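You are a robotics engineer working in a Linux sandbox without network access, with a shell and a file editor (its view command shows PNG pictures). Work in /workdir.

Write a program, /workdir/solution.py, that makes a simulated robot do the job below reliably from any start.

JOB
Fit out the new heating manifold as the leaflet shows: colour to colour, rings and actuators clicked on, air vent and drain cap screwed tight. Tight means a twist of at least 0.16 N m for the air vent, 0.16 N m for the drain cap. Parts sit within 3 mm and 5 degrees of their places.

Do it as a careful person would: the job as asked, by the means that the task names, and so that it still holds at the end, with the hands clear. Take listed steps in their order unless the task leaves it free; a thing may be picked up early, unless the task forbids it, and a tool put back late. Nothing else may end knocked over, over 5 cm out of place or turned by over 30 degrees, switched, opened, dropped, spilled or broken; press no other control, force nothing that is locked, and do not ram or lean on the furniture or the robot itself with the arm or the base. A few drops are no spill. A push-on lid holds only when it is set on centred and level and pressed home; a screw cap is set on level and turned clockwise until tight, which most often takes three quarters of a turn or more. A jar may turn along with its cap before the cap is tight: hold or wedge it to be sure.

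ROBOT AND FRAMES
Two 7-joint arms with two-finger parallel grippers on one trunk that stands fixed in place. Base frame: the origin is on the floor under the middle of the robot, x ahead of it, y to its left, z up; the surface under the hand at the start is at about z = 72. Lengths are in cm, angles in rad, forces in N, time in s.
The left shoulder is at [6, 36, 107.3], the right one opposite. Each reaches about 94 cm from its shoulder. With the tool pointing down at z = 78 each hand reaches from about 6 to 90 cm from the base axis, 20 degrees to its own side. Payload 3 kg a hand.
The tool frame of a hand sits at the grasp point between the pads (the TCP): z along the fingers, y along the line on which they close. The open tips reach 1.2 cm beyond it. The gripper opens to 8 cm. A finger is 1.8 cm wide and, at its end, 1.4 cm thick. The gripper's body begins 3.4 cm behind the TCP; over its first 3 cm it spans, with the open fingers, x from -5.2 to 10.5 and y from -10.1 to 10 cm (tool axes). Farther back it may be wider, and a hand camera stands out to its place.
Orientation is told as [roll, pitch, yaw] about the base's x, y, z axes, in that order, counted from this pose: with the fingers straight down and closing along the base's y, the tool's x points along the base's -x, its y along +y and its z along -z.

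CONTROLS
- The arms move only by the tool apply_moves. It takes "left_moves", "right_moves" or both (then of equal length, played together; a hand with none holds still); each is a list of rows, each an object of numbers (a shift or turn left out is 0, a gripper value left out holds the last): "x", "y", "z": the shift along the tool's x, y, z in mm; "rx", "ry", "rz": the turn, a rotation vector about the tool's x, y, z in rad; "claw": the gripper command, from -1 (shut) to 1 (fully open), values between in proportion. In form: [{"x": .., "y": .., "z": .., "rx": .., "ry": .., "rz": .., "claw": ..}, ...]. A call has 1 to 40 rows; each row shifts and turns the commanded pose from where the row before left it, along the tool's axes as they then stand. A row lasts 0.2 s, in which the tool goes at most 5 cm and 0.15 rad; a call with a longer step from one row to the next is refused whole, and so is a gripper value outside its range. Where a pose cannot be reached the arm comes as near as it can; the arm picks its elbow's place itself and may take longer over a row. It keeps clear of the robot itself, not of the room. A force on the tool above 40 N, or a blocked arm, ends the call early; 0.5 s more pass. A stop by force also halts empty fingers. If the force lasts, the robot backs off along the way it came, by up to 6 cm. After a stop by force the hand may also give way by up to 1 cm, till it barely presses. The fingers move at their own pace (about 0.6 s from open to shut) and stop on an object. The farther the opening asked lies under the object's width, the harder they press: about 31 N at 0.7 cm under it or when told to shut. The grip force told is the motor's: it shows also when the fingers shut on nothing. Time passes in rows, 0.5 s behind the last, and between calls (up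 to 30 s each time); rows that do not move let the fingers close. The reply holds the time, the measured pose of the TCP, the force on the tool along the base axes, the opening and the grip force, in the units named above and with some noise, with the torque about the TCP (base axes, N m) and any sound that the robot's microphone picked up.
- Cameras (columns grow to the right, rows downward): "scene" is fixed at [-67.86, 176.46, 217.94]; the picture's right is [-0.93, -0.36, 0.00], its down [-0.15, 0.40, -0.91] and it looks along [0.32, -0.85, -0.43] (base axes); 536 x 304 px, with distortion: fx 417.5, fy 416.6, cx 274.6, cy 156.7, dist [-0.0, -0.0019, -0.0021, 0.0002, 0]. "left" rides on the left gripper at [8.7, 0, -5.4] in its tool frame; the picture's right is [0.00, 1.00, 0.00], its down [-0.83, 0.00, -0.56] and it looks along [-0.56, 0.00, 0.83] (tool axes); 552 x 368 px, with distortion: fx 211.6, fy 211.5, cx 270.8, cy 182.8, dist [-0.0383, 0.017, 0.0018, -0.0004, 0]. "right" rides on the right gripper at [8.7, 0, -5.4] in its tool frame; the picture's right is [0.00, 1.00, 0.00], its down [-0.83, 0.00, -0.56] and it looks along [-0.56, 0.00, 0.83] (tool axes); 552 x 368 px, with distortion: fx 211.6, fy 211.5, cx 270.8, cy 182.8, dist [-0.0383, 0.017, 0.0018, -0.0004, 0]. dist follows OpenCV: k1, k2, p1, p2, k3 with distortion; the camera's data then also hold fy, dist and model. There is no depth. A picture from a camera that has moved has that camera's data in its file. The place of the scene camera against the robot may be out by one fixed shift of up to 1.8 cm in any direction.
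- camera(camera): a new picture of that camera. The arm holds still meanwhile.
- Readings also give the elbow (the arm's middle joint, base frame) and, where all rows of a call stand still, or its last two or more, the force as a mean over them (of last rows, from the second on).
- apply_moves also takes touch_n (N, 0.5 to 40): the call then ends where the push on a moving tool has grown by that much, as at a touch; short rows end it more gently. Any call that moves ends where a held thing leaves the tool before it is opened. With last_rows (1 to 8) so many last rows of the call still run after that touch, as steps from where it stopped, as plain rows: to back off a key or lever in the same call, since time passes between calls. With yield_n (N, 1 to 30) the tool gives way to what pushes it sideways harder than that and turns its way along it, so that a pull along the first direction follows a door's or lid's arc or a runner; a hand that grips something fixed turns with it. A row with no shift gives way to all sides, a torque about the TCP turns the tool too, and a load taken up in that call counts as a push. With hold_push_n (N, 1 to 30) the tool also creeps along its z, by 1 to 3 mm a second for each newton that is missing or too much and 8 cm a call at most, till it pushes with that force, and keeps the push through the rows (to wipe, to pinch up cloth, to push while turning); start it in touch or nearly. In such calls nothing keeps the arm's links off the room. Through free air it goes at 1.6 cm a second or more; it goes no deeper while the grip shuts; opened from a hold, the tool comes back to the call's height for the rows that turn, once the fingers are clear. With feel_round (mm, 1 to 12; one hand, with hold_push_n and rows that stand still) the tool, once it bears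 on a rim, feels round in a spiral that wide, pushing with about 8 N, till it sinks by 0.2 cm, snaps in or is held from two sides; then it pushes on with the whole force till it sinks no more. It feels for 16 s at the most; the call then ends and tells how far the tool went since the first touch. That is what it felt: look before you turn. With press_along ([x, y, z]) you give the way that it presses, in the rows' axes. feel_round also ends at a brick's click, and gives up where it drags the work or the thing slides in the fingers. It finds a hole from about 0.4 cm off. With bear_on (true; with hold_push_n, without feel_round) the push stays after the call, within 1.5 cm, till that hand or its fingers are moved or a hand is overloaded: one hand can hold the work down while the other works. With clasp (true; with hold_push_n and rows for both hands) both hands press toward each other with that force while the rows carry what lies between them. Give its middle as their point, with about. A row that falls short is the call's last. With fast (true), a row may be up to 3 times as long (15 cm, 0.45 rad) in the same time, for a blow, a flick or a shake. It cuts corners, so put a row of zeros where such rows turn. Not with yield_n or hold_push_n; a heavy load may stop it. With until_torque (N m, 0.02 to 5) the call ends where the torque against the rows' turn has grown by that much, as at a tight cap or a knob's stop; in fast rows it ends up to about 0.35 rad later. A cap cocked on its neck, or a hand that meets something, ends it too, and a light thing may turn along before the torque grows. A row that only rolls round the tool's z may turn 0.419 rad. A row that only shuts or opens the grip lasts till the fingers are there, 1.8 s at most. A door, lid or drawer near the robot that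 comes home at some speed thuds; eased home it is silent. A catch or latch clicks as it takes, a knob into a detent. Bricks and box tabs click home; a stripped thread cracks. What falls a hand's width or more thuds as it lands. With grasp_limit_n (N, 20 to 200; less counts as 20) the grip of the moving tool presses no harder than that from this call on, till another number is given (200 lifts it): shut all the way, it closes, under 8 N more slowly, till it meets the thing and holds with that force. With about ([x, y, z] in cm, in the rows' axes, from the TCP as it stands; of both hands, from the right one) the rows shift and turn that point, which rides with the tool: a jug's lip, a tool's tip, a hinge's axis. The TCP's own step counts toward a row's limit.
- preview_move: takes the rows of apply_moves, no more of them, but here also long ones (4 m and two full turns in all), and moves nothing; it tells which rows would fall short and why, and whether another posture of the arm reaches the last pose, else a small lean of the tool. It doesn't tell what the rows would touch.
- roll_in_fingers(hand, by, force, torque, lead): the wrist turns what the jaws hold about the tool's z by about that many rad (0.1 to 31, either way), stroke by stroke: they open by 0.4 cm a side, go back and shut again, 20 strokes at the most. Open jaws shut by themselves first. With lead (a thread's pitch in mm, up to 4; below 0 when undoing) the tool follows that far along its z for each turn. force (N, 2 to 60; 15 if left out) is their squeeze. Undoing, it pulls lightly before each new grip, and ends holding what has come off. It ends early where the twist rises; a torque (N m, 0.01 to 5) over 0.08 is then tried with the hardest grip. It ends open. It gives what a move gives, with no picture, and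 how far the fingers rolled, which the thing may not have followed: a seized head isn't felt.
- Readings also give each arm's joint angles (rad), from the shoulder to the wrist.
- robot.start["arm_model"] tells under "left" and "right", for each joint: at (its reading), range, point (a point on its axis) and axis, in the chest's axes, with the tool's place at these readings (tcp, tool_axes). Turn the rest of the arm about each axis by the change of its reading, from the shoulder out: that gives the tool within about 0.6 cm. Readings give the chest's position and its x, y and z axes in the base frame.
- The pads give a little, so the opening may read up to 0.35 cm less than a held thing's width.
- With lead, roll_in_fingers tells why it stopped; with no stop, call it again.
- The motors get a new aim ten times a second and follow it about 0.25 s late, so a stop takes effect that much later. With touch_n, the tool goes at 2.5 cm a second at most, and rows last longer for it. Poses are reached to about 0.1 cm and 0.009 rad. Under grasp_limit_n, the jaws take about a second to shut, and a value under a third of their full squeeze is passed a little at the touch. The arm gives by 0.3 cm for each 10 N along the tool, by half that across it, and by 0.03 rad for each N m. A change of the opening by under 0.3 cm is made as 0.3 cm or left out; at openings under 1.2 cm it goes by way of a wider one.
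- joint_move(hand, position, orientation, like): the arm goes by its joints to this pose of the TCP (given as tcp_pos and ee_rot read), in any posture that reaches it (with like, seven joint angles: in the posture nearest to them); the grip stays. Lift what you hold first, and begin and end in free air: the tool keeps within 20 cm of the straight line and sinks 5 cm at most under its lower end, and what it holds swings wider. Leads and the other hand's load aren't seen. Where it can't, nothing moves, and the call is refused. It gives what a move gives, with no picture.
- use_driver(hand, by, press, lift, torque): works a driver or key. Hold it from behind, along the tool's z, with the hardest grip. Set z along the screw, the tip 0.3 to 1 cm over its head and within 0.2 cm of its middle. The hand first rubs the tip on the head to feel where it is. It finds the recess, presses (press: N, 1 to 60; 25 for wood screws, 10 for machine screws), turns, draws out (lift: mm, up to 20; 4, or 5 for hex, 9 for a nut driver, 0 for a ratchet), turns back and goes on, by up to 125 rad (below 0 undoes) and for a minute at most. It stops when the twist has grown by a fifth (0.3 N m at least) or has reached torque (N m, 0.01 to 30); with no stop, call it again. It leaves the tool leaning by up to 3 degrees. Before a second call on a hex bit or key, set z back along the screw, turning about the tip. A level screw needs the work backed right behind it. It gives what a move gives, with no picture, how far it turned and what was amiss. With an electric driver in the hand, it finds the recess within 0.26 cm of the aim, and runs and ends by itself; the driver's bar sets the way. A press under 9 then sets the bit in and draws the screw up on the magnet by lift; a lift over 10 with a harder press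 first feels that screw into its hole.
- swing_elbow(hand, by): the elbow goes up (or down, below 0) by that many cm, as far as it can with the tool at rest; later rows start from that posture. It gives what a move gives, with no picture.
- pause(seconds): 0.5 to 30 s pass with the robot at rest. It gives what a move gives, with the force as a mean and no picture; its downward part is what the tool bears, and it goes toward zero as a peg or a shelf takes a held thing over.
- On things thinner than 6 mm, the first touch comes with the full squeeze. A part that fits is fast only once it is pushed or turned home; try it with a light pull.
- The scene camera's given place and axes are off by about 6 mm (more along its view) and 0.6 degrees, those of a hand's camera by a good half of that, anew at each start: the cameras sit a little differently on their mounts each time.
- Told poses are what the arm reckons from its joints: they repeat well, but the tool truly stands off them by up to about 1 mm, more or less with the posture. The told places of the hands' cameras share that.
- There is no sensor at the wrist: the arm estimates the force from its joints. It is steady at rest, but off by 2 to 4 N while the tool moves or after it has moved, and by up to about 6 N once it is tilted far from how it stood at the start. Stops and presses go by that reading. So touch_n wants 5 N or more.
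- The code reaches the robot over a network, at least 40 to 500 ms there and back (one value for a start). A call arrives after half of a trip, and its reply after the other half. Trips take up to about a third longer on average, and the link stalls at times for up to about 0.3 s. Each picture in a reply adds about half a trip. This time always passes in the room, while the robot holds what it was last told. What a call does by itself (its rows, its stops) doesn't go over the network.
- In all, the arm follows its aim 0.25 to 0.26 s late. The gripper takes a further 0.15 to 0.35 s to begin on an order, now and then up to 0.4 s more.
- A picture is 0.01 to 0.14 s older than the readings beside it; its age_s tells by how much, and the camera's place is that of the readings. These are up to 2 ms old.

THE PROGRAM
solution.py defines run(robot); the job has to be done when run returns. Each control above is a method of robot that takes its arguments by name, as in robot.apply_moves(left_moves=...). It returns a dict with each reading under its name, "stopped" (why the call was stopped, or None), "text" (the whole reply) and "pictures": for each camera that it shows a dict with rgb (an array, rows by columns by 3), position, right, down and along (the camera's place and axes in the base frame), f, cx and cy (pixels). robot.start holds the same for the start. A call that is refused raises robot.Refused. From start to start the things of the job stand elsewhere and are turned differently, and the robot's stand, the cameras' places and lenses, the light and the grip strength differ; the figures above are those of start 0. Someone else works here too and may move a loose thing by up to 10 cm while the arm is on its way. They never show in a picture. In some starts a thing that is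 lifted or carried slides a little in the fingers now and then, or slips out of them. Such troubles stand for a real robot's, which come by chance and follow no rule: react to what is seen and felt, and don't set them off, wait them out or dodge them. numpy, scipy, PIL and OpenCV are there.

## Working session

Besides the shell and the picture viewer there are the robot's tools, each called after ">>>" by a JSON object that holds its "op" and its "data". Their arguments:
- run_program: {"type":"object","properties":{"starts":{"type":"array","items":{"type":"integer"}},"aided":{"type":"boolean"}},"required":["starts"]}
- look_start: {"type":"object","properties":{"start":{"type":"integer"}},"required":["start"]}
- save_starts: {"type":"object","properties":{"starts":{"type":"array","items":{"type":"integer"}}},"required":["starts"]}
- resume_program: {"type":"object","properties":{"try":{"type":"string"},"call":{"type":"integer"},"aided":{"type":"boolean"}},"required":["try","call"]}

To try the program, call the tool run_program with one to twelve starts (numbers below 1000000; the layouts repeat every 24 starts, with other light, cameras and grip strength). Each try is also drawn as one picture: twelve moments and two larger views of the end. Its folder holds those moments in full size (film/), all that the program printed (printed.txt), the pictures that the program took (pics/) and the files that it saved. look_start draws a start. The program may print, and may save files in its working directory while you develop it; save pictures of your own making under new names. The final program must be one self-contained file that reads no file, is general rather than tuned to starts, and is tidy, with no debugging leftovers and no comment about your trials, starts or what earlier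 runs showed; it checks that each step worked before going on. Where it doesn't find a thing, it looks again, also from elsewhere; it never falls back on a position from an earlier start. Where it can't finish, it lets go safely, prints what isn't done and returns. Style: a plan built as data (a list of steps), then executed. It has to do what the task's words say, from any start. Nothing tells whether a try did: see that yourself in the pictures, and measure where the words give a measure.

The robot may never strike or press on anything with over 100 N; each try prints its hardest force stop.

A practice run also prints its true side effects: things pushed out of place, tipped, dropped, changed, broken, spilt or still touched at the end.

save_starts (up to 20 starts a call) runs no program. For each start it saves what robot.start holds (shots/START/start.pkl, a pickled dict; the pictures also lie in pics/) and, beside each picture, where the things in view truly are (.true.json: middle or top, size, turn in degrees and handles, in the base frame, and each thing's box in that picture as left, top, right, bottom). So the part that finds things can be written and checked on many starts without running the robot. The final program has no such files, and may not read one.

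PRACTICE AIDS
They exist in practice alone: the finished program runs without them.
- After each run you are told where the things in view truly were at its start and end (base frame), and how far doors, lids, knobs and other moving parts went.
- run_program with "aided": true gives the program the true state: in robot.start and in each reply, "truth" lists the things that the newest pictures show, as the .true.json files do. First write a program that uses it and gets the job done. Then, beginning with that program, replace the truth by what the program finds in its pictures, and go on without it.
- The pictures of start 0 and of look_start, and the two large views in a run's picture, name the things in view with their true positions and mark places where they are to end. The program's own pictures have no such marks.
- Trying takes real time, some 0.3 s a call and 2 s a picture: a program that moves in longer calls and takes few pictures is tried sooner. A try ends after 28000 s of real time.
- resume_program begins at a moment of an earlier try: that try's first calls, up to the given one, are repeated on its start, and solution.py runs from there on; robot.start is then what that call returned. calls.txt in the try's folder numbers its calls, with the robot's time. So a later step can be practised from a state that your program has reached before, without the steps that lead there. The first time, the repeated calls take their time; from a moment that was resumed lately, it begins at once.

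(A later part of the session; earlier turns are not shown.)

```bash
cd /workdir; cat src/c_vision.py src/d_world.py
```

```text
# ---------------------------------------------------------------- seeing

# Mean and spread of (warmth, tint, brightness) of each material, counted from the board's wood.
PALETTE = np.array([
    [(0.00, 0.00, -0.10), (0.045, 0.030, 0.30)],
    [(-0.22, -0.24, -0.40), (0.035, 0.030, 0.25)],
    [(0.47, -0.05, -0.20), (0.200, 0.055, 0.42)],
    [(-0.27, -0.07, 0.00), (0.070, 0.045, 0.33)],
    [(-0.20, -0.03, -1.15), (0.130, 0.065, 0.25)],
    [(-0.14, 0.78, -0.10), (0.160, 0.250, 0.38)],
    [(0.90, -0.38, 0.10), (0.280, 0.110, 0.30)],
    [(0.15, -0.80, -0.35), (0.170, 0.250, 0.38)],
    [(-0.80, -0.20, -0.30), (0.160, 0.130, 0.36)]], np.float32)


def tones(rgb):
    """Warmth, tint and brightness of each pixel; a camera's colour cast only shifts them."""
    log = np.log(rgb + 10)
    warmth = log[..., 1] - log[..., 2]
    return np.stack([warmth, log[..., 0] - log[..., 1] - 0.35 * warmth, log.max(-1)], -1)


def densities(tone):
    """How well each material explains each tone; the last column stands for anything else."""
    mean, spread = PALETTE[:, 0], PALETTE[:, 1]
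    misfit = 1 + (tone ** 2 @ (spread ** -2).T - 2 * tone @ (mean / spread ** 2).T + ((mean / spread) ** 2).sum(1)) / 5
    return np.concatenate([1 / (np.square(misfit * misfit) * spread.prod(1)), np.ones_like(tone[..., :1])], -1)


def wood_tone(pictures):
    """The tone of the board's wood in one camera: the shift that suits the palette best."""
    tone = np.concatenate([tones(picture["rgb"][4::9, 4::9].astype(np.float32)).reshape(-1, 3)
                           for picture in pictures])
    best, step = np.median(tone, 0), np.array([0.08, 0.06, 0.2])
    moves = np.stack(np.meshgrid(*[np.arange(-2, 3)] * 2, np.arange(-1, 2)), -1).reshape(-1, 3)
    for _ in range(4):
        best = max(best + moves * step, key=lambda shift: np.log(densities(tone - shift).sum(-1)).sum())
        step /= 2
    return best.astype(np.float32)


@dataclass
class Camera:
    mount: np.ndarray                                      # told pose in the tool frame
    fix: np.ndarray = field(default_factory=pose)          # true pose in the told one
    wood: np.ndarray = None


def camera_pose(picture):
    return pose(picture["position"], np.transpose([picture["right"], picture["down"], picture["along"]]))


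class View:
    """One picture of a hand camera, with the odds of each material at each pixel."""

    def __init__(self, picture, camera, opening):
        self.camera, self.told = camera, camera_pose(picture)
        self.picture = picture  # DEV
        self.tool = self.told @ np.linalg.inv(camera.mount)
        self.hand = placed(hand_solids(opening), self.tool)
        self.focal, self.centre = np.array([picture["f"], picture["fy"]]), np.array([picture["cx"], picture["cy"]])
        self.distortion = picture["dist"]
        self.rgb = cv2.GaussianBlur(picture["rgb"].astype(np.float32), (0, 0), 0.6)
        tone = tones(self.rgb) - camera.wood
        density = densities(tone)
        odds = density / density.sum(-1, keepdims=True)
        odds[..., BLACK] += odds[..., PALE] * np.clip(-3 * (tone[..., 2] + 0.2), 0, 0.8)    # black with a sheen
        odds[..., ANY] = 0
        self.odds = odds.astype(np.float16)

    @property
    def pose(self):
        return self.told @ self.camera.fix

    @property
    def eye(self):
        return self.pose[:3, 3]

    def project(self, points):
        """Pixel of each point, and whether it lies in the picture."""
        local = (points - self.eye) @ self.pose[:3, :3]
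        x, y = np.moveaxis(local[..., :2] / np.maximum(local[..., 2:], 0.01), -1, 0)
        k1, k2, p1, p2 = self.distortion[:4]
        r2 = x * x + y * y
        radial = 1 + k1 * r2 + k2 * r2 * r2
        pixel = np.stack([x * radial + 2 * p1 * x * y + p2 * (r2 + 2 * x * x),
                          y * radial + 2 * p2 * x * y + p1 * (r2 + 2 * y * y)], -1) * self.focal + self.centre
        size = np.array(self.rgb.shape[1::-1])
        return pixel, (local[..., 2] > 1) & (r2 < 3) & ((pixel > 2) & (pixel < size - 3)).all(-1)

    def shows(self, point, scene):
        ahead = point - self.eye
        return self.project(point)[1] and (cast(join([scene, self.hand]), self.eye, unit(ahead)[None])[0][0]
                                           > np.linalg.norm(ahead) - 1.5)

    def odds_at(self, pixel, colour=slice(None)):
        column, row = np.moveaxis(np.clip(np.rint(pixel), 0, np.array(self.rgb.shape[1::-1]) - 1).astype(int), -1, 0)
        return self.odds[row, column, colour].astype(np.float32)

    def evidence(self, part, scene):
        """Area (cm2) that the part explains better than the scene alone does, and its area in view.

        Its colours spilling past its outline count against it."""
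        ahead = part.middle - self.eye
        across = unit(np.cross(ahead, self.pose[:3, 0]))
        steps = np.linspace(-1, 1, 26) * (math.hypot(part.kind.radius, part.kind.height / 2) + 0.5)
        grid = (ahead + steps[:, None, None] * across + steps[:, None] * unit(np.cross(ahead, across))).reshape(-1, 3)
        rays, solids, scene = unit(grid), part.solids, join([scene, self.hand])
        distance, index = cast(solids, self.eye, rays)
        pixel, inside = self.project(self.eye + grid)
        keep = inside & cv2.dilate((index >= 0).reshape(26, 26).astype(np.uint8), np.ones((5, 5))).ravel().astype(bool)
        behind, other = cast(scene, self.eye, rays[keep])
        odds, index, row = self.odds_at(pixel[keep]), index[keep], np.arange(keep.sum())
        before = odds[row, scene["colour"][other]]
        known = (other >= 0) & (scene["colour"][other] != ANY)
        seen = (other >= 0) & (index >= 0) & (distance[keep] < behind + 0.2)
        gain = odds[row, solids["colour"][index]] - before
        spill = np.maximum(odds[:, list(part.kind.marks)].max(1) - before, 0)[known & (index < 0)]
        return np.array([gain[seen].sum() - 0.5 * spill.sum(), seen.sum()]) * (steps[1] - steps[0]) ** 2

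    def is_reversed(self, part):
        """Whether the end that faces the camera shows a bore where the part has none, or none where it has one."""
        facing = unit(self.eye - part.middle) @ part.pose[:3, 2]
        if not part.kind.bore or abs(facing) < 0.4:
            return False
        angles = np.linspace(0, 2 * np.pi, 24, endpoint=False)
        circle = np.c_[np.cos(angles), np.sin(angles)] @ part.pose[:3, :2].T
        end = part.pose[:3, 3] + (facing > 0) * part.kind.height * part.pose[:3, 2]
        inner, outer = (ndimage.map_coordinates(self.rgb.sum(-1), self.project(end + radius * circle)[0].T[::-1], order=1)
                        for radius in part.kind.bore)
        log("bore", facing, np.median(inner / outer), np.median(abs(np.log(inner / outer))))  # DEV
        return (np.median(abs(np.log(inner / outer))) > 0.13) == (facing > 0)

    def outline_match(self, solids, scene):
        """The share of the solids' visible edges that the picture shows in their places."""
        found = self.edge_offsets(solids, scene, 3)
        return found[:, 7] @ np.exp(-0.5 * (found[:, 6] / 1.2) ** 2) / max(len(found), 1)

    def edge_offsets(self, solids, scene, reach):
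        """Where the solids' visible colour edges lie in the picture, within reach pixels of the model's.

        Returns rows of (point, pixels per cm of its motion, offset in pixels, weight, outward sign)."""
        eye, everything = self.eye, join([solids, scene, self.hand])
        nearest = np.linalg.norm(solids["at"] - eye, axis=1).min()
        points, tangents, owners = edges(solids, eye, 2.5 * nearest / self.focal[0])
        rays = unit(points - eye)
        sides = unit(np.cross(rays, tangents))
        plus, minus = (cast(everything, eye, unit(rays + sign * sides / self.focal[0]))[1] for sign in (1, -1))
        colour = np.append(everything["colour"], ANY)
        pixel, inside = self.project(points)
        keep = (inside & ((plus == owners) | (minus == owners)) & (colour[plus] != colour[minus])
                & (np.maximum(plus, minus) < len(solids) + len(scene)))
        if not keep.any():
            return np.zeros((0, 9))
        points, sides, pixel, plus, minus, owners = (a[keep] for a in (points, sides, pixel, plus, minus, owners))
        normal = unit(self.project(points + 0.01 * tangents[keep])[0] - pixel)[:, ::-1] * (1, -1)
        scale = ((self.project(points + 0.01 * sides)[0] - pixel) * normal).sum(1) / 0.01
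        steps = np.arange(-reach - 2.5, reach + 2.6, 0.5)
        line = (pixel[:, None] + steps[:, None] * (normal * np.sign(scale)[:, None])[:, None]).astype(np.float32)
        lean = self.odds_at(line, colour[plus][:, None]) - self.odds_at(line, colour[minus][:, None])
        contrast = np.clip((lean[:, 8:] + lean[:, 6:-2] - lean[:, 2:-6] - lean[:, :-8]) / 2, 0, 1)
        shade = cv2.remap(self.rgb, line[..., 0], line[..., 1], cv2.INTER_CUBIC)
        slope = np.linalg.norm(shade[:, 5:-3] - shade[:, 3:-5], axis=2)
        steps, row = steps[4:-4], np.arange(len(points))
        best = np.argmax((contrast * slope * np.exp(-0.5 * (steps / reach) ** 2))[:, 1:-1], 1) + 1
        before, peak, after = (slope[row, best + i] for i in (-1, 0, 1))
        offset = steps[best] + np.clip(0.25 * (after - before) / np.maximum(2 * peak - before - after, 1e-3), -0.5, 0.5)
        return np.c_[points, sides * abs(scale)[:, None], offset, contrast[row, best], np.where(minus == owners, 1, -1)]


def motion_rows(found, pivot):
    """Change of each edge offset with a shift and a turn about the pivot."""
    return np.c_[found[:, 3:6], np.cross(found[:, :3] - pivot, found[:, 3:6])]


def robust_step(rows, found, spread, drift, reach):
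    """The step that best explains the edge offsets, held to a prior that lies drift behind."""
    rows, offset = np.c_[rows, found[:, 8]], found[:, 6]
    prior, drift = np.append(spread, 0.4) ** -2.0, np.append(drift, 0)
    step = np.zeros(rows.shape[1])
    for width in (reach, reach / 2, reach / 4):
        weight = 0.5 * found[:, 7] / (1 + ((offset - rows @ step) / width) ** 2) / max(1, width) ** 2
        step = np.linalg.solve(rows.T * weight @ rows + np.diag(prior), rows.T @ (weight * offset) - prior * drift)
    return step[:-1]


def align(shape, where, views, scene, spread, reaches):
    """Move a shape onto its edges in the views; spread tells how freely it shifts and turns."""
    middle, drift = shape["at"].mean(0), np.zeros(6)
    for reach in reaches:
        pivot = where[:3, :3] @ middle + where[:3, 3]
        found = np.concatenate([view.edge_offsets(placed(shape, where), scene, reach) for view in views])
        step = robust_step(motion_rows(found, pivot), found, spread, drift, reach)
        where, drift = nudged(where, step, pivot), drift + step
    return where


def spot_manifold(views):
    """The manifold's rough pose from its row of four coloured labels, or None."""
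    x, y = np.arange(50, 105, 0.4), np.arange(-45, 45, 0.4)
    grid = np.stack(np.meshgrid(x, y, BOARD_TOP + 3.6, indexing="ij"), -1)[:, :, 0]
    odds = sum(view.odds_at(pixel) * inside[..., None] for view in views for pixel, inside in [view.project(grid)])
    odds = ndimage.uniform_filter(odds / len(views), (4, 8, 1))
    best = (0, None)
    for yaw in np.arange(-1.5, 1.5, 0.03):
        score = np.prod([ndimage.shift(odds[..., colour], np.array([math.sin(yaw), -math.cos(yaw)]) * along / 0.4,
                                       order=1) for along, colour in CIRCUITS.values()], 0)
        i, j = np.unravel_index(np.argmax(score), score.shape)
        if score[i, j] > max(best[0], 1e-4):
            best = score[i, j], pose((x[i], y[j], BOARD_TOP), turn(UP * yaw))
    return best[1]


def calibrate(manifold, views):
    """Refine the manifold's pose together with the true mounting of the views' camera."""
    camera, drift = views[0].camera, np.zeros(12)
    spread = np.array([1, 1, 0.01, 2e-4, 2e-4, 0.1] + [0.4] * 3 + [0.006] * 3)
    for reach in (7, 6, 4, 3, 2, 2):
        solids, rest = placed(MANIFOLD, manifold), placed(KIT[len(MANIFOLD):], manifold)
        found = [view.edge_offsets(solids, rest, reach) for view in views]
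        rows = [np.c_[motion_rows(f, manifold[:3, 3]), -motion_rows(f, view.eye) @ np.kron(np.eye(2), view.pose[:3, :3])]
                for f, view in zip(found, views)]
        step = robust_step(np.concatenate(rows), np.concatenate(found), spread, drift, reach)
        manifold, drift = nudged(manifold, step[:6], manifold[:3, 3]), drift + step
        camera.fix = camera.fix @ pose(step[6:9], turn(step[9:]))
    return manifold


# ---------------------------------------------------------------- keeping track

# How freely a part may shift and turn while it is measured.
RESTING, LEANING = (0.3, 0.3, 0.01, 0.003, 0.003, 0.15), (0.3, 0.3, 0.15, 0.15, 0.15, 0.15)
HELD, SEATED = (0.12, 0.12, 0.4, 0.03, 0.03, 0.03), (0.03, 0.03, 0.5, 0.01, 0.01, 0.01)


def headings(tilt):
    return np.arange(0, 2 * np.pi, np.pi / 6) if tilt % 180 else [0]


def nearest(views, point, scene):
    """The closest views that show the point."""
    return sorted((view for view in views if view.shows(point, scene)),
                  key=lambda view: np.linalg.norm(view.eye - point))[:5]


class World:
    """What is known of the table: the manifold's pose and the parts that have been found."""

    def __init__(self, manifold):
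        self.manifold, self.parts = manifold, []

    def scene(self, without=()):
        return join([placed(KIT, self.manifold)] + [part.solids for part in self.parts if part not in without])

    def point(self, x, y, z=0):
        return self.manifold[:3, :3] @ (x, y, z) + self.manifold[:3, 3]

    def ground(self, points):
        """Height of the board, or of the table beside it, under the points."""
        local = (points - self.manifold[:3, 3]) @ self.manifold[:3, :3] - BOARD["at"][0]
        return self.manifold[2, 3] - BOARD_THICKNESS * (abs(local[..., :2]) > BOARD["half"][0, :2]).any(-1)

    def on_manifold(self, point):
        return gap(placed(MANIFOLD, self.manifold), point) < 2.5

    def resting(self, kind, point, height, tilt, heading):
        """The pose in which a part rests on the ground, with its axis at that height over the point."""
        axes = turn(UP * heading) @ turn((0, tilt, 0))
        shape = kind.shape
        lowest = (shape["at"][:, 2] * math.cos(tilt) - shape["half"][:, 2] * abs(math.cos(tilt))
                  - shape["half"][:, 0] * math.sin(tilt)).min()
        foot = point - axes[:, 2] * height
        foot[2] = self.ground(foot + axes[:, 2] * kind.height / 2) - lowest
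        return pose(foot, axes)

    def settle(self, part):
        """Take a part that was measured close to one of its resting poses as being in it."""
        axis, part.at_rest = part.pose[:3, 2], False
        for tilt in np.radians((0, 180) + part.kind.side_rests):
            rest = self.resting(part.kind, part.middle, part.kind.height / 2, tilt, math.atan2(axis[1], axis[0]))
            if abs(part.tilt - tilt) < 0.12 and abs(Part(part.kind, rest).middle[2] - part.middle[2]) < 0.3:
                part.pose, part.at_rest = rest, True

    def support(self, part, views, scene):
        """Mean area by which the views speak for the part, and its share of the area seen."""
        gain, area = np.transpose([view.evidence(part, scene) for view in views])
        if area.max() < 1.5:
            return 0, 0
        return (gain * area).sum() / area.sum(), gain.sum() / area.sum()

    def patches(self, views, colours):
        """Places above the table where the views agree on a colour that nothing known explains."""
        scene = self.scene()
        grid = np.stack(np.meshgrid(np.arange(-23.5, 24, 0.5), np.arange(-58, 59, 0.5), 0, indexing="ij"), -1)
        grid = grid @ self.manifold[:3, :3].T + self.manifold[:3, 3]
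        grid[..., 2] = self.ground(grid)
        grid = grid + np.arange(0.5, 9, 0.8)[:, None] * UP
        votes, seen = np.zeros(grid.shape[:3] + (ANY + 1,), np.float32), np.full(grid.shape[:3], 0.5)
        for view in views:
            pixel, inside = view.project(grid)
            distance = np.linalg.norm(grid - view.eye, axis=-1)
            inside &= distance < 42
            cell = np.rint(pixel[inside] / 2).astype(int) @ (1, 1000)
            _, sample, back = np.unique(cell, return_index=True, return_inverse=True)
            known = join([scene, view.hand])
            depth, index = (a[back] for a in cast(known, view.eye, unit(grid[inside][sample] - view.eye)))
            odds = view.odds_at(pixel[inside])
            odds[np.arange(len(odds)), known["colour"][index]] = 0
            clear = (distance[inside] < depth) & (index >= 0)
            votes[inside] += odds * clear[:, None]
            seen[inside] += clear
        for colour in colours:
            share = ndimage.gaussian_filter(votes[..., colour] / seen, (1.2, 1.2, 0.6), mode="constant")
            peaks = np.argwhere((share == ndimage.maximum_filter(share, (5, 5, 7))) & (share > 0.22))
            for peak in sorted(map(tuple, peaks), key=lambda peak: -share[peak])[:25]:
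                yield colour, grid[peak]

    def climb(self, part, views, scene):
        """Shift and swivel a part in coarse steps for as long as the views like it better."""
        steps = np.diag([0.7, 0.7, 0, 0, 0, 0.35])[[0, 1, 5] if 0.1 < part.tilt < 3 else [0, 1]]
        best = self.support(part, views, scene)[0], part
        for _ in range(5):
            trials = [Part(part.kind, nudged(part.pose, step, part.middle)) for step in (*steps, *-steps)]
            best = max([best] + [(self.support(trial, views, scene)[0], trial) for trial in trials], key=first)
            if best[1] is part:
                break
            part = best[1]
        return part

    def fit(self, part, views, scene):
        """The part as it suits the views best near its pose; one that lies is also tried end for end."""
        part, fits = self.climb(part, views[:3], scene), []
        trials = [part.pose]
        if 1.2 < part.tilt < 1.9:
            trials.append(nudged(part.pose, np.pi * np.eye(6)[5], part.middle))
        for where in trials:
            for reaches, spread in (((7, 5), (0.6, 0.6, 0.1, 0.03, 0.03, 0.3)), ((3, 2), (0.3, 0.3, 0.2, 0.1, 0.1, 0.1))):
                where = align(part.kind.shape, where, views, scene, spread, reaches)
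            fits.append((self.support(Part(part.kind, where), views, scene)[0], Part(part.kind, where)))
        return max(fits, key=first)

    def guess(self, kind, colour, point, views, scene):
        """The best pose in which a part of that kind could make the colour patch at the point."""
        mark, guesses = kind.marks[colour], []
        for tilt in (0, 180) + kind.side_rests:
            poses = [self.resting(kind, point, mark, math.radians(tilt), heading) for heading in headings(tilt)]
            if self.on_manifold(point):
                poses += [pose(point - where[:3, 2] * mark, where[:3, :3]) for where in poses]
            part = max((Part(kind, where) for where in poses), key=lambda part: self.support(part, views[:3], scene)[0])
            if self.support(part, views, scene)[1] > 0:
                gain, part = self.fit(part, views, scene)
                if gap(scene, part.middle) < math.hypot(kind.radius, kind.height / 2) + 0.3:
                    guesses.append((gain * (1.05 if tilt == 0 else 1), part))
        return max(guesses, key=first, default=(0, None))[1]

    def merit(self, part, views, scene):
        """How well the views bear out the part's pose, by its area and by its outline."""
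        outline = np.mean([view.outline_match(part.solids, scene) for view in views])
        return self.support(part, views, scene)[0] * outline

    def reconsider(self, part, views):
        """Try the part in every resting pose on its spot; True if one suits the views far better and is taken."""
        kind, scene, trials = part.kind, self.scene([part]), []
        for tilt in (0, 180) + kind.side_rests:
            for heading in headings(tilt):
                rest = self.resting(kind, part.middle, kind.height / 2, math.radians(tilt), heading)
                trial = self.climb(Part(kind, rest), views, scene)
                trial.pose = align(kind.shape, trial.pose, views, scene, (0.5, 0.5, 0.05, 0.02, 0.02, 0.3), (8, 5, 3, 2))
                trials.append((self.merit(trial, views, scene) * (1.05 if tilt == 0 else 1), trial))
        merit, best = max(trials, key=first)
        if merit < 1.5 * self.merit(part, views, scene) or self.support(best, views, scene)[1] < 0.35:
            return False
        log("reconsidered", kind.name, part.middle, part.pose[:3, 2], "to", best.middle, best.pose[:3, 2], merit, self.merit(part, views, scene))  # DEV
        part.pose = best.pose
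        self.settle(part)
        return True

    def search_seat(self, kind, seat, views):
        """Add a part of this kind if the views show one standing on the seat."""
        scene = self.scene()
        near = nearest(views, raised(seat, kind.height)[:3, 3], scene)
        if near:
            part = Part(kind, align(kind.shape, raised(seat, 0.3), near, scene, SEATED, (7, 5, 3, 2)))
            part.score = self.support(part, near, scene)[1], np.mean([view.outline_match(part.solids, scene) for view in near])  # DEV
            log("on seat?", kind.name, np.array(part.score), part.pose[2, 3] - seat[2, 3])  # DEV
            if part.stands_on(seat) and self.support(part, near, scene)[1] > 0.04:
                self.parts.append(part)

    def search(self, wanted, views):
        """Find parts of the wanted kinds in the views and add them; the best supported go first."""
        wanted, scene, guesses, added = list(wanted), self.scene(), {}, []
        for colour, point in self.patches(views, sorted({colour for kind in wanted for colour in kind.marks})):
            near = nearest(views, point, scene)
            for kind in dict.fromkeys(wanted):
                if colour in kind.marks and len(near) > 1:
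                    guesses[self.guess(kind, colour, point, near, scene)] = near
        guesses.pop(None, None)
        while True:
            scene = self.scene()
            scores = {part: self.support(part, near, scene) for part, near in guesses.items()
                      if part.kind in wanted and gap(scene, part.middle) > 0.3}
            good = [part for part, (_, share) in scores.items() if share > 0.35]
            if not good:
                break
            added.append(max(good, key=lambda part: np.prod(scores[part]) * (0.4 if self.on_manifold(part.middle) else 1)))
            added[-1].score = scores[added[-1]]  # DEV
            self.parts.append(added[-1])
            wanted.remove(added[-1].kind)
        for part in added:
            part.pose = align(part.kind.shape, part.pose, guesses[part], self.scene([part]), (0.3,) * 6, (3, 2, 2))
            part.raw = part.pose  # DEV
            self.settle(part)
            self.reconsider(part, guesses[part][:3])

    def review(self, views):
        """Measure the loose parts anew and forget those that the views no longer bear out."""
        for part in [part for part in self.parts if not part.fitted]:
            scene = self.scene([part])
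            near = nearest(views, part.middle, scene)
            if near:
                part.pose = align(part.kind.shape, part.pose, near, scene, (0.3,) * 6, (5, 3, 2))
                self.settle(part)
            if not near or self.support(part, near, scene)[1] < 0.4:
                self.parts.remove(part)

    def track(self, part, view, spread):
        """Measure a part from close by, and tell how well the view bears it out."""
        scene = self.scene([part])
        part.pose = align(part.kind.shape, part.pose, [view], scene, spread, (8, 5, 3, 2, 2))
        return self.support(part, [view], scene)[1]

    def has_changed(self, view):
        """Whether a loose part that the view should show plainly has gone."""
        for part in self.parts:
            if not part.fitted and np.linalg.norm(part.middle - view.eye) < 28:
                gain, area = view.evidence(part, self.scene([part]))
                if area > 3 and gain < -0.4 * area:
                    log("gone", part.kind.name, part.middle, gain, area)  # DEV
                    return True
        return False

    def move_manifold(self, where):
        for part in self.parts:
            if part.fitted:
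                part.pose = where @ np.linalg.inv(self.manifold) @ part.pose
        self.manifold = where

    def track_manifold(self, view):
        """Measure the manifold from close by; False if the view does not bear it out."""
        rest = self.scene()[len(MANIFOLD):]
        where = align(MANIFOLD, self.manifold, [view], rest, (0.3, 0.3, 0.005, 1e-4, 1e-4, 0.01), (8, 5, 3, 2))
        log("outline", view.outline_match(placed(MANIFOLD, where), rest))  # DEV
        if view.outline_match(placed(MANIFOLD, where), rest) < 0.2:
            return False
        self.move_manifold(where)
        return True
```

```bash
cd /workdir; cat src/a_solids.py src/b_models.py
```

```text
import math
from dataclasses import dataclass, field, replace
from functools import lru_cache
from itertools import product

import cv2
import numpy as np
from scipy import ndimage
from scipy.spatial.transform import Rotation

# ---------------------------------------------------------------- solids

WOOD, TABLE, BRASS, PALE, BLACK, RED, YELLOW, GREEN, BLUE, ANY = range(10)
SOLID = np.dtype([("at", float, 3), ("axes", float, (3, 3)), ("half", float, 3),
                  ("round", bool), ("colour", int)])
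UP = np.array([0.0, 0.0, 1.0])


def first(items):
    return items[0]


def unit(v):
    return v / np.linalg.norm(v, axis=-1, keepdims=True)


def turn(vector):
    return Rotation.from_rotvec(vector).as_matrix()


def turn_vector(matrix):
    return Rotation.from_matrix(matrix).as_rotvec()


def pose(at=(0, 0, 0), axes=np.eye(3)):
    matrix = np.eye(4)
    matrix[:3, :3], matrix[:3, 3] = axes, at
    return matrix


def raised(where, by):
    return pose(UP * by) @ where


def nudged(where, step, pivot):
    """A pose shifted and turned about the pivot by the six numbers of a step."""
    return pose(pivot + step[:3], turn(step[3:])) @ pose(-pivot) @ where


def onto(source, target):
    """The smallest motion that lays one part pose's foot and axis on another's."""
    cross = np.cross(source[:3, 2], target[:3, 2])
    angle = math.atan2(np.linalg.norm(cross), source[:3, 2] @ target[:3, 2])
    return pose(target[:3, 3], turn(cross / np.sinc(angle / np.pi))) @ pose(-source[:3, 3])


def box(x, y, z, colour):
    """A box between the (low, high) bounds on each axis."""
    low, high = np.transpose([x, y, z])
    return np.array([((low + high) / 2, np.eye(3), abs(high - low) / 2, False, colour)], SOLID)


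def stack(*drums, at=(0, 0, 0)):
    """Upright cylinders (radius, bottom, top, colour) on one axis."""
    return np.array([(np.add(at, (0, 0, (low + high) / 2)), np.eye(3),
                      (radius, radius, (high - low) / 2), True, colour)
                     for radius, low, high, colour in drums], SOLID)


def join(groups):
    return np.concatenate([np.zeros(0, SOLID), *groups])


def placed(solids, where):
    moved = solids.copy()
    moved["at"] = solids["at"] @ where[:3, :3].T + where[:3, 3]
    moved["axes"] = where[:3, :3] @ solids["axes"]
    return moved


def cast(solids, eye, rays):
    """Distance to the first solid along each unit ray, and its index (-1 for none)."""
    distance, index = np.full(len(rays), np.inf), np.full(len(rays), -1)
    if not len(solids) or not len(rays):
        return distance, index
    offset = solids["at"] - eye
    clear = (offset ** 2).sum(1) - (solids["half"] ** 2).sum(1)
    ray, k = np.nonzero(rays @ offset.T > np.where(clear > 0, np.sqrt(abs(clear)), -np.inf))
    axes, half, is_round = solids["axes"][k], solids["half"][k], solids["round"][k]
    o = -np.einsum("ni,nij->nj", offset, solids["axes"])[k]
    d = np.einsum("ni,nij->nj", rays[ray], axes) + 1e-12
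    enter, leave = -o / d - half / abs(d), -o / d + half / abs(d)
    a, b = d[:, 0] ** 2 + d[:, 1] ** 2, o[:, 0] * d[:, 0] + o[:, 1] * d[:, 1]
    square = b * b - a * (o[:, 0] ** 2 + o[:, 1] ** 2 - half[:, 0] ** 2)
    root = np.sign(square) * np.sqrt(abs(square))
    near = np.maximum(enter[:, 2], np.where(is_round, (-b - root) / a, np.maximum(enter[:, 0], enter[:, 1])))
    far = np.minimum(leave[:, 2], np.where(is_round, (-b + root) / a, np.minimum(leave[:, 0], leave[:, 1])))
    hits = np.flatnonzero((near < far) & (near > 0))
    hits = hits[np.argsort(-near[hits])]
    distance[ray[hits]], index[ray[hits]] = near[hits], k[hits]
    return distance, index


def gap(solids, points):
    """Signed distance from each point to the nearest solid."""
    nearest = np.full(points.shape[:-1], np.inf)
    for solid in solids:
        local = abs((points - solid["at"]) @ solid["axes"])
        if solid["round"]:
            local[..., 0], local[..., 1] = np.hypot(local[..., 0], local[..., 1]), -np.inf
        out = local - solid["half"]
        outside = np.sqrt((np.maximum(out, 0) ** 2).sum(-1))
        nearest = np.minimum(nearest, outside + np.minimum(out.max(-1), 0))
    return nearest


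def skin(solids, spacing):
    """Points all over the solids' surfaces."""
    points = []
    for solid in solids:
        grid = np.meshgrid(*[np.linspace(-1, 1, int(2 * half / spacing) + 2) for half in solid["half"]])
        grid = np.stack(grid, -1).reshape(-1, 3)
        grid = grid[abs(grid).max(1) == 1]
        if solid["round"]:
            grid[:, :2] /= np.maximum(1, np.hypot(grid[:, :1], grid[:, 1:2]))
        points.append(grid * solid["half"] @ solid["axes"].T + solid["at"])
    return np.concatenate(points)


def edges(solids, eye, spacing):
    """Points on the solids' rims, corners and silhouettes, with tangent and solid index."""
    points, tangents, owners = [], [], []
    for k, solid in enumerate(solids):
        half, lines, local = solid["half"], [], []
        if solid["round"]:
            angle = np.linspace(0, 2 * np.pi, max(8, int(6.3 * half[0] / spacing)), endpoint=False)
            cos, sin, zero = np.cos(angle), np.sin(angle), 0 * angle
            for end in (-1, 1):
                local.append((np.c_[cos, sin, zero + end], np.c_[-sin, cos, zero]))
            x, y, _ = (eye - solid["at"]) @ solid["axes"]
            if math.hypot(x, y) > half[0]:
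                sides = math.atan2(y, x) + np.array([-1, 1]) * math.acos(half[0] / math.hypot(x, y))
                lines = [((math.cos(side), math.sin(side), 0), 2) for side in sides]
        else:
            lines = [(np.roll((0, i, j), axis), axis) for axis in range(3) for i in (-1, 1) for j in (-1, 1)]
        for middle, axis in lines:
            count = int(min(2 * half[axis] / spacing, 60))
            along = np.tile(np.eye(3)[axis], (count, 1))
            local.append((middle + along * ((2 * np.arange(count)[:, None] + 1) / max(count, 1) - 1), along))
        for at, along in local:
            points.append(at * half @ solid["axes"].T + solid["at"])
            tangents.append(along @ solid["axes"].T)
            owners.append(np.full(len(at), k))
    return np.concatenate(points), np.concatenate(tangents), np.concatenate(owners)


# ---------------------------------------------------------------- the kit and the hand

BOARD_TOP, BOARD_THICKNESS = 72.9, 0.9
CIRCUITS = {"red": (7.5, RED), "yellow": (2.5, YELLOW), "green": (-2.5, GREEN), "blue": (-7.5, BLUE)}
SUPPLY, RETURN, WELL, STUD = 4.0, -4.0, 13.5, -13.5


def manifold_solids():
    """The bare manifold; its frame lies on the board under its middle, x from return to supply."""
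    groups = [box((-2.3, 2.3), (-9.6, 9.6), (3.3, 3.6), PALE)]
    for x, colour in ((RETURN, BLUE), (SUPPLY, RED)):
        groups += [box((x - 1.68, x + 1.68), (-15.55, 15.5), (1.0, 4.4), PALE),
                   box((-7.75, 7.75), np.sign(x) * np.array([9.75, 11.75]), (0, 0.85), PALE),
                   stack((1.33, 4.4, 5.0, colour), (0.94, 5.0, 6.0, BRASS), at=(x, WELL, 0)),
                   stack((1.29, 4.4, 4.95, BRASS), (0.52, 4.95, 5.9, BRASS), at=(x, STUD, 0)),
                   placed(stack((1.45, 15.5, 16.2, BRASS), (1.3, 16.2, 17.2, colour)),
                          pose((x, 0, 2.7), turn((-np.pi / 2, 0, 0))))]
        groups += [placed(stack((1.05, 5.68, 6.2, BRASS), (0.8, 6.2, 7.1, BRASS)),
                          pose((0, y, 2.7), turn((0, np.sign(x) * np.pi / 2, 0))))
                   for y, _ in CIRCUITS.values()]
    for y, colour in CIRCUITS.values():
        groups += [box((-1.08, 1.08), (y - 2.0, y + 2.0), (3.6, 3.62), colour),
                   stack((1.49, 4.4, 6.0, BRASS), at=(SUPPLY, y, 0)),
                   stack((1.8, 4.4, 4.95, colour), (1.8, 4.95, 5.05, BRASS), (1.45, 5.05, 6.0, BRASS),
                         at=(RETURN, y, 0))]
    return join(groups)


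MANIFOLD = manifold_solids()
BOARD = box((-18.3, 10.4), (-39.1, 40.1), (-BOARD_THICKNESS, 0), WOOD)
TABLE_TOP = box((-23.5, 50), (-59, 60), (-4, -BOARD_THICKNESS), TABLE)
LEAFLET = join([placed(box((0, 0.4), (-20.5, 21.5), (0, 32.7), PALE), pose((11.5, 0, -0.9), turn((0, 0.62, 0)))),
                box((11.7, 30.7), (-20.5, 21.5), (-0.9, -0.7), PALE)])
HOLDERS = join([stack((1.25, 0, 0.6, WOOD), at=(x, y, 0)) for x in (-14.2, -7.4, -0.6, 6.2) for y in (-22.5, 23.5)]
               + [stack((0.8, 0, 1.2, WOOD), at=(x, 37.1, 0)) for x in (-7.4, -0.6)])
KIT = join([MANIFOLD, BOARD, TABLE_TOP, LEAFLET, HOLDERS])


@dataclass(eq=False)
class Kind:
    """A sort of part. Heights count from its foot; seat and mouth from the board."""
    name: str
    shape: np.ndarray
    marks: dict          # colour -> height of the patch by which the part is spotted
    side_rests: tuple    # tilts in which it can lie
    grips: tuple         # heights at which it may be gripped
    width: float         # width between the fingers
    fastening: str       # push, click or screw
    mouth: float         # height of its foot under which it is surely past its seat's rims
    seat: float          # height of its foot when it is home
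    crown: tuple = None  # height of the face on which fingertips can push it, and their opening for that
    bore: tuple = None   # if its ends differ by a bore alone: radii that lie inside and outside that bore

    @property
    def height(self):
        return (self.shape["at"][:, 2] + self.shape["half"][:, 2]).max()

    @property
    def radius(self):
        return self.shape["half"][:, 0].max()

    @property
    def girth(self):
        """The largest radius near the heights at which it is gripped."""
        near = abs(self.shape["at"][:, 2] - self.grips[0]) < self.shape["half"][:, 2] + 0.5
        return self.shape["half"][near, 0].max()

    @property
    def waist(self):
        """The heights between which it has that radius."""
        drums = self.shape[self.shape["half"][:, 0] == self.girth]
        return (drums["at"][:, 2] - drums["half"][:, 2]).min(), (drums["at"][:, 2] + drums["half"][:, 2]).max()


def actuator(name):
    colour = CIRCUITS[name][1]
    shape = stack((1.88, 0, 2.7, PALE), (1.88, 2.7, 4.7, colour), (1.65, 4.7, 5.0, colour), (0.75, 5.0, 5.2, PALE))
    return Kind(name + " actuator", shape, {colour: 3.9}, (90,), (4.1, 3.2), 3.7, "click", 5.8, 5.1, (5.2, 0))


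def thermometer(name, colour):
    shape = stack((0.4, 0, 1.6, PALE), (1.8, 1.6, 2.78, colour), (1.5, 2.78, 2.8, PALE))
    return Kind(name + " thermometer", shape,
                {colour: 2.2, PALE: 2.7}, (49, 90), (2.25,), 3.5, "push", 5.72, 4.4, (2.8, 0))


CAP = Kind("drain cap", stack((1.37, 0, 1.8, BLACK)),
           {BLACK: 0.9}, (90,), (1.1,), 2.68, "screw", 5.72, 5.05, bore=(0.3, 1.1))
VENT = Kind("air vent", stack((1.0, 0, 1.4, BRASS), (1.48, 1.4, 4.3, BRASS), (0.42, 4.3, 5.1, BLACK)),
            {BRASS: 2.6}, (90,), (3.4, 2.7), 3.0, "screw", 5.72, 5.05)
METER = Kind("flow meter", stack((0.7, 0, 0.5, BRASS), (0.72, 0.5, 0.75, BLACK), (0.7, 0.75, 1.6, BRASS),
                                 (1.03, 1.6, 2.4, BLACK), (0.62, 2.4, 4.4, PALE), (0.62, 4.4, 4.65, RED),
                                 (0.62, 4.65, 5.7, PALE)),
             {PALE: 4.0, BLACK: 2.0}, (78, 97), (4.6, 3.8), 1.2, "push", 5.72, 4.4, (5.7, 0))
RING = Kind("locking ring", stack((1.45, 0, 1.6, RED)),
            {RED: 0.8}, (90,), (1.0,), 2.8, "click", 7.6, 6.0, (1.6, 1.9), (0.88, 1.27))
INSERT = Kind("valve insert", stack((0.68, 0, 0.15, BRASS), (0.8, 0.15, 0.55, BRASS), (0.82, 0.55, 0.8, BLACK),
                                    (0.8, 0.8, 1.6, BRASS), (1.1, 1.6, 2.7, BRASS), (0.18, 2.7, 3.1, PALE)),
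              {BRASS: 1.9}, (154, 80), (2.2, 2.5), 1.95, "push", 5.72, 4.4, (2.7, 0.9))
ACTUATORS = {name: actuator(name) for name in CIRCUITS}
RED_DIAL, BLUE_DIAL = thermometer("red", RED), thermometer("blue", BLUE)


@dataclass(eq=False)
class Part:
    kind: Kind
    pose: np.ndarray     # foot and axes in the base frame
    fitted: bool = False
    at_rest: bool = False    # in one of its kind's resting poses on level ground

    @property
    def solids(self):
        return placed(self.kind.shape, self.pose)

    @property
    def middle(self):
        return self.pose[:3, 3] + self.pose[:3, 2] * self.kind.height / 2

    @property
    def tilt(self):
        return math.acos(np.clip(self.pose[2, 2], -1, 1))

    @property
    def reversed(self):
        """Its pose when turned end for end in its place."""
        return self.pose @ pose(UP * self.kind.height, np.diag([1.0, -1.0, -1.0]))

    def stands_on(self, seat):
        x, y, z = self.pose[:3, 3] - seat[:3, 3]
        return math.hypot(x, y) < 0.3 and -0.5 < z < 1.5 and self.tilt < 0.12


def hand_solids(opening):
    """Gripper, camera and wrist in the tool frame."""
    groups = [box((-2.0, 2.0), (-10.2, 10.2), (-7.5, -3.4), ANY), box((-3.2, 3.2), (-10.2, 10.2), (-11, -7.5), ANY),
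              box((-5.2, -2.0), (-1.8, 1.8), (-8.5, -4.6), ANY), box((3.2, 9.0), (-1.4, 1.4), (-9.5, -7.5), ANY),
              placed(box((-1.4, 1.4), (-1.4, 1.4), (-2.9, -0.1), ANY), pose((8.7, 0, -5.4), turn((0, -0.59, 0)))),
              stack((4.8, -25, -11, ANY))]
    for side in (-1, 1):
        finger = join([box((-0.9, 0.9), (0, side * 1.4), (-0.8, 1.2), ANY),
                       box((-1.0, 1.0), (side * 0.8, side * 2.6), (-3.4, -2.2), ANY),
                       placed(box((-0.9, 0.9), (0, side * 1.05), (-2.5, 0), ANY),
                              pose((0, side * 0.5, -0.6), turn((side * 0.53, 0, 0))))])
        groups.append(placed(finger, pose((0, side * opening / 2, 0))))
    return join(groups)
```

```bash
cd /workdir; cat runs/021_start7/printed.txt | tail -20; cat runs/021_start7/log.txt | tail -30; echo; cat runs/021_start32/printed.txt | tail; tail -30 runs/021_start32/log.txt
```

```text
Traceback (most recent call last):
  File "solution.py", line 1696, in run
    f.set_down(t)
    ~~~~~~~~~~^^^
  File "solution.py", line 1436, in set_down
    raise Trouble(f"something is in the way of setting the {part.kind.name} down")
<run_path>.Trouble: something is in the way of setting the drain cap down
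   on seat? drain cap [-0.65  0.14] 0.32
   survey [78.86 -5.51 72.9 ] missing []
     new blue actuator [ 68.43 -41.75  74.78] 90.0 [17.11  0.84]
     new red actuator [ 78.22 -41.62  75.5 ] 0.0 [14.05  0.76]
     new yellow actuator [ 62.71 -34.51  74.78] 90.0 [14.48  0.72]
     new green actuator [ 85.03 -41.63  75.5 ] 0.0 [14.35  0.72]
     new air vent [ 78.   -32.92  74.38] 90.0 [10.74  0.84]
     new red thermometer [77.72 40.91 73.4 ] 0.0 [8.9 0.8]
     new blue thermometer [63.24 34.59 74.3 ] 0.0 [8.32 0.79]
     new locking ring [86.23 27.19 73.7 ] 0.0 [6.46 0.82]
     new locking ring [71.41 24.76 73.7 ] 0.0 [6.27 0.81]
     new locking ring [68.79 18.59 73.7 ] 0.0 [6.19 0.79]
     new locking ring [74.14 16.48 73.7 ] 0.0 [6.14 0.77]
     new drain cap [ 71.45 -34.81  73.8 ] 0.0 [4.81 0.67]
     new flow meter [ 72.56 -30.31  75.75] 0.0 [4.07 0.66]
     new flow meter [ 61.57 -13.99  75.75] 0.0 [3.97 0.66]
     new valve insert [82.47 16.3  74.45] 0.0 [3.69 0.67]
     new valve insert [90.18 19.69 73.55] 0.0 [3.47 0.7 ]
     new flow meter [ 85.12 -28.    75.75] 0.0 [3.67 0.59]
     new valve insert [82.35 20.98 74.45] 0.0 [3.47 0.62]
     new flow meter [ 67.76 -28.68  75.75] 0.0 [3.69 0.58]
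     new valve insert [91.35 24.4  73.55] 0.0 [3.18 0.56]
   >> flip drain cap right [ 71.45 -34.81  73.8 ] 3.14 [ 62.47 -21.71  74.27] 14.14
   refused 2 [-0.15  0.26 -0.04  1.92  0.01  0.96 -0.2 ]
   >> flip drain cap right [ 71.45 -34.81  73.8 ] 3.14 [62.62  2.   74.27] 18.29
   pick 0.9 0.96 shift [-0.02  0.01  0.  ] tilt [0. 0. 0.] q [-0.06  1.18  0.02  0.84  0.18  1.74  0.3 ]
   bore -0.98 0.9889374 0.090799674
   grip 2.64 of 2.68 off [0.   0.03 0.05] F [ 1.1 -0.5  1.6]
   hold 0 shift [ 0.04  0.03 -0.02] tilt [ 0.01 -0.02] q [ 1.48  1.04 -0.87  1.86  2.68  0.45 -1.96]
   down [-0.04  0.13  1.69] , as far along as the tool got F [-0.3 -1.3  0.3]

Traceback (most recent call last):
  File "solution.py", line 1688, in run
    t = min(Planner(f.world, f.refused).aside(part, part.pose, (part,)), key=cheapest)
ValueError: min() iterable argument is empty
   on seat? drain cap [-0.71  0.16] 0.19
   survey [78.88 -5.45 72.9 ] missing []
     new yellow actuator [ 65.33 -36.32  74.78] 90.0 [13.56  0.83]
     new blue actuator [ 71.47 -41.57  75.5 ] 0.0 [13.47  0.82]
     new red actuator [ 78.26 -41.58  75.5 ] 0.0 [13.1   0.74]
     new green actuator [ 85.07 -41.61  75.5 ] 0.0 [13.53  0.7 ]
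     new air vent [ 82.05 -35.96  74.38] 90.0 [10.73  0.84]
     new red thermometer [79.86 40.26 73.4 ] 0.0 [8.46 0.76]
     new blue thermometer [65.95 13.1  74.3 ] 0.0 [8.58 0.74]
     new locking ring [64.6  24.89 73.7 ] 0.0 [6.28 0.84]
     new locking ring [82.56 23.85 73.7 ] 0.0 [6.43 0.81]
     new locking ring [88.53 19.46 73.7 ] 0.0 [6.07 0.81]
     new locking ring [74.61 20.44 73.7 ] 0.0 [6.21 0.79]
     new drain cap [ 72.78 -35.86  73.8 ] 0.0 [4.69 0.65]
     new flow meter [ 78.27 -27.97  75.75] 0.0 [3.83 0.62]
     new flow meter [ 71.48 -27.96  75.75] 0.0 [3.74 0.63]
     new flow meter [ 85.09 -27.96  75.75] 0.0 [3.73 0.58]
     new valve insert [82.81 16.85 74.45] 0.0 [3.3  0.63]
     new valve insert [64.64 18.1  74.45] 0.0 [3.21 0.64]
     new valve insert [77.75 26.81 74.45] 0.0 [3.05 0.61]
     new flow meter [60.96 -4.94 75.75] 0.0 [3.06 0.51]
     new valve insert [91.34 27.44 73.55] 0.0 [2.94 0.51]
```

```bash
cd /workdir; tail -8 runs/021_start7/calls.txt | cut -c1-700; ls runs/021_start7
```

```text
38 93.3 s camera
39 96.9 s apply_moves
40 98.1 s apply_moves
41 104.4 s apply_moves
42 105.2 s apply_moves
43 105.2 s camera
44 108.1 s apply_moves
45 109.2 s apply_moves
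calls.txt
film
film.png
log.txt
pics
printed.txt
record.pkl
solution.py
surveys.pkl
```

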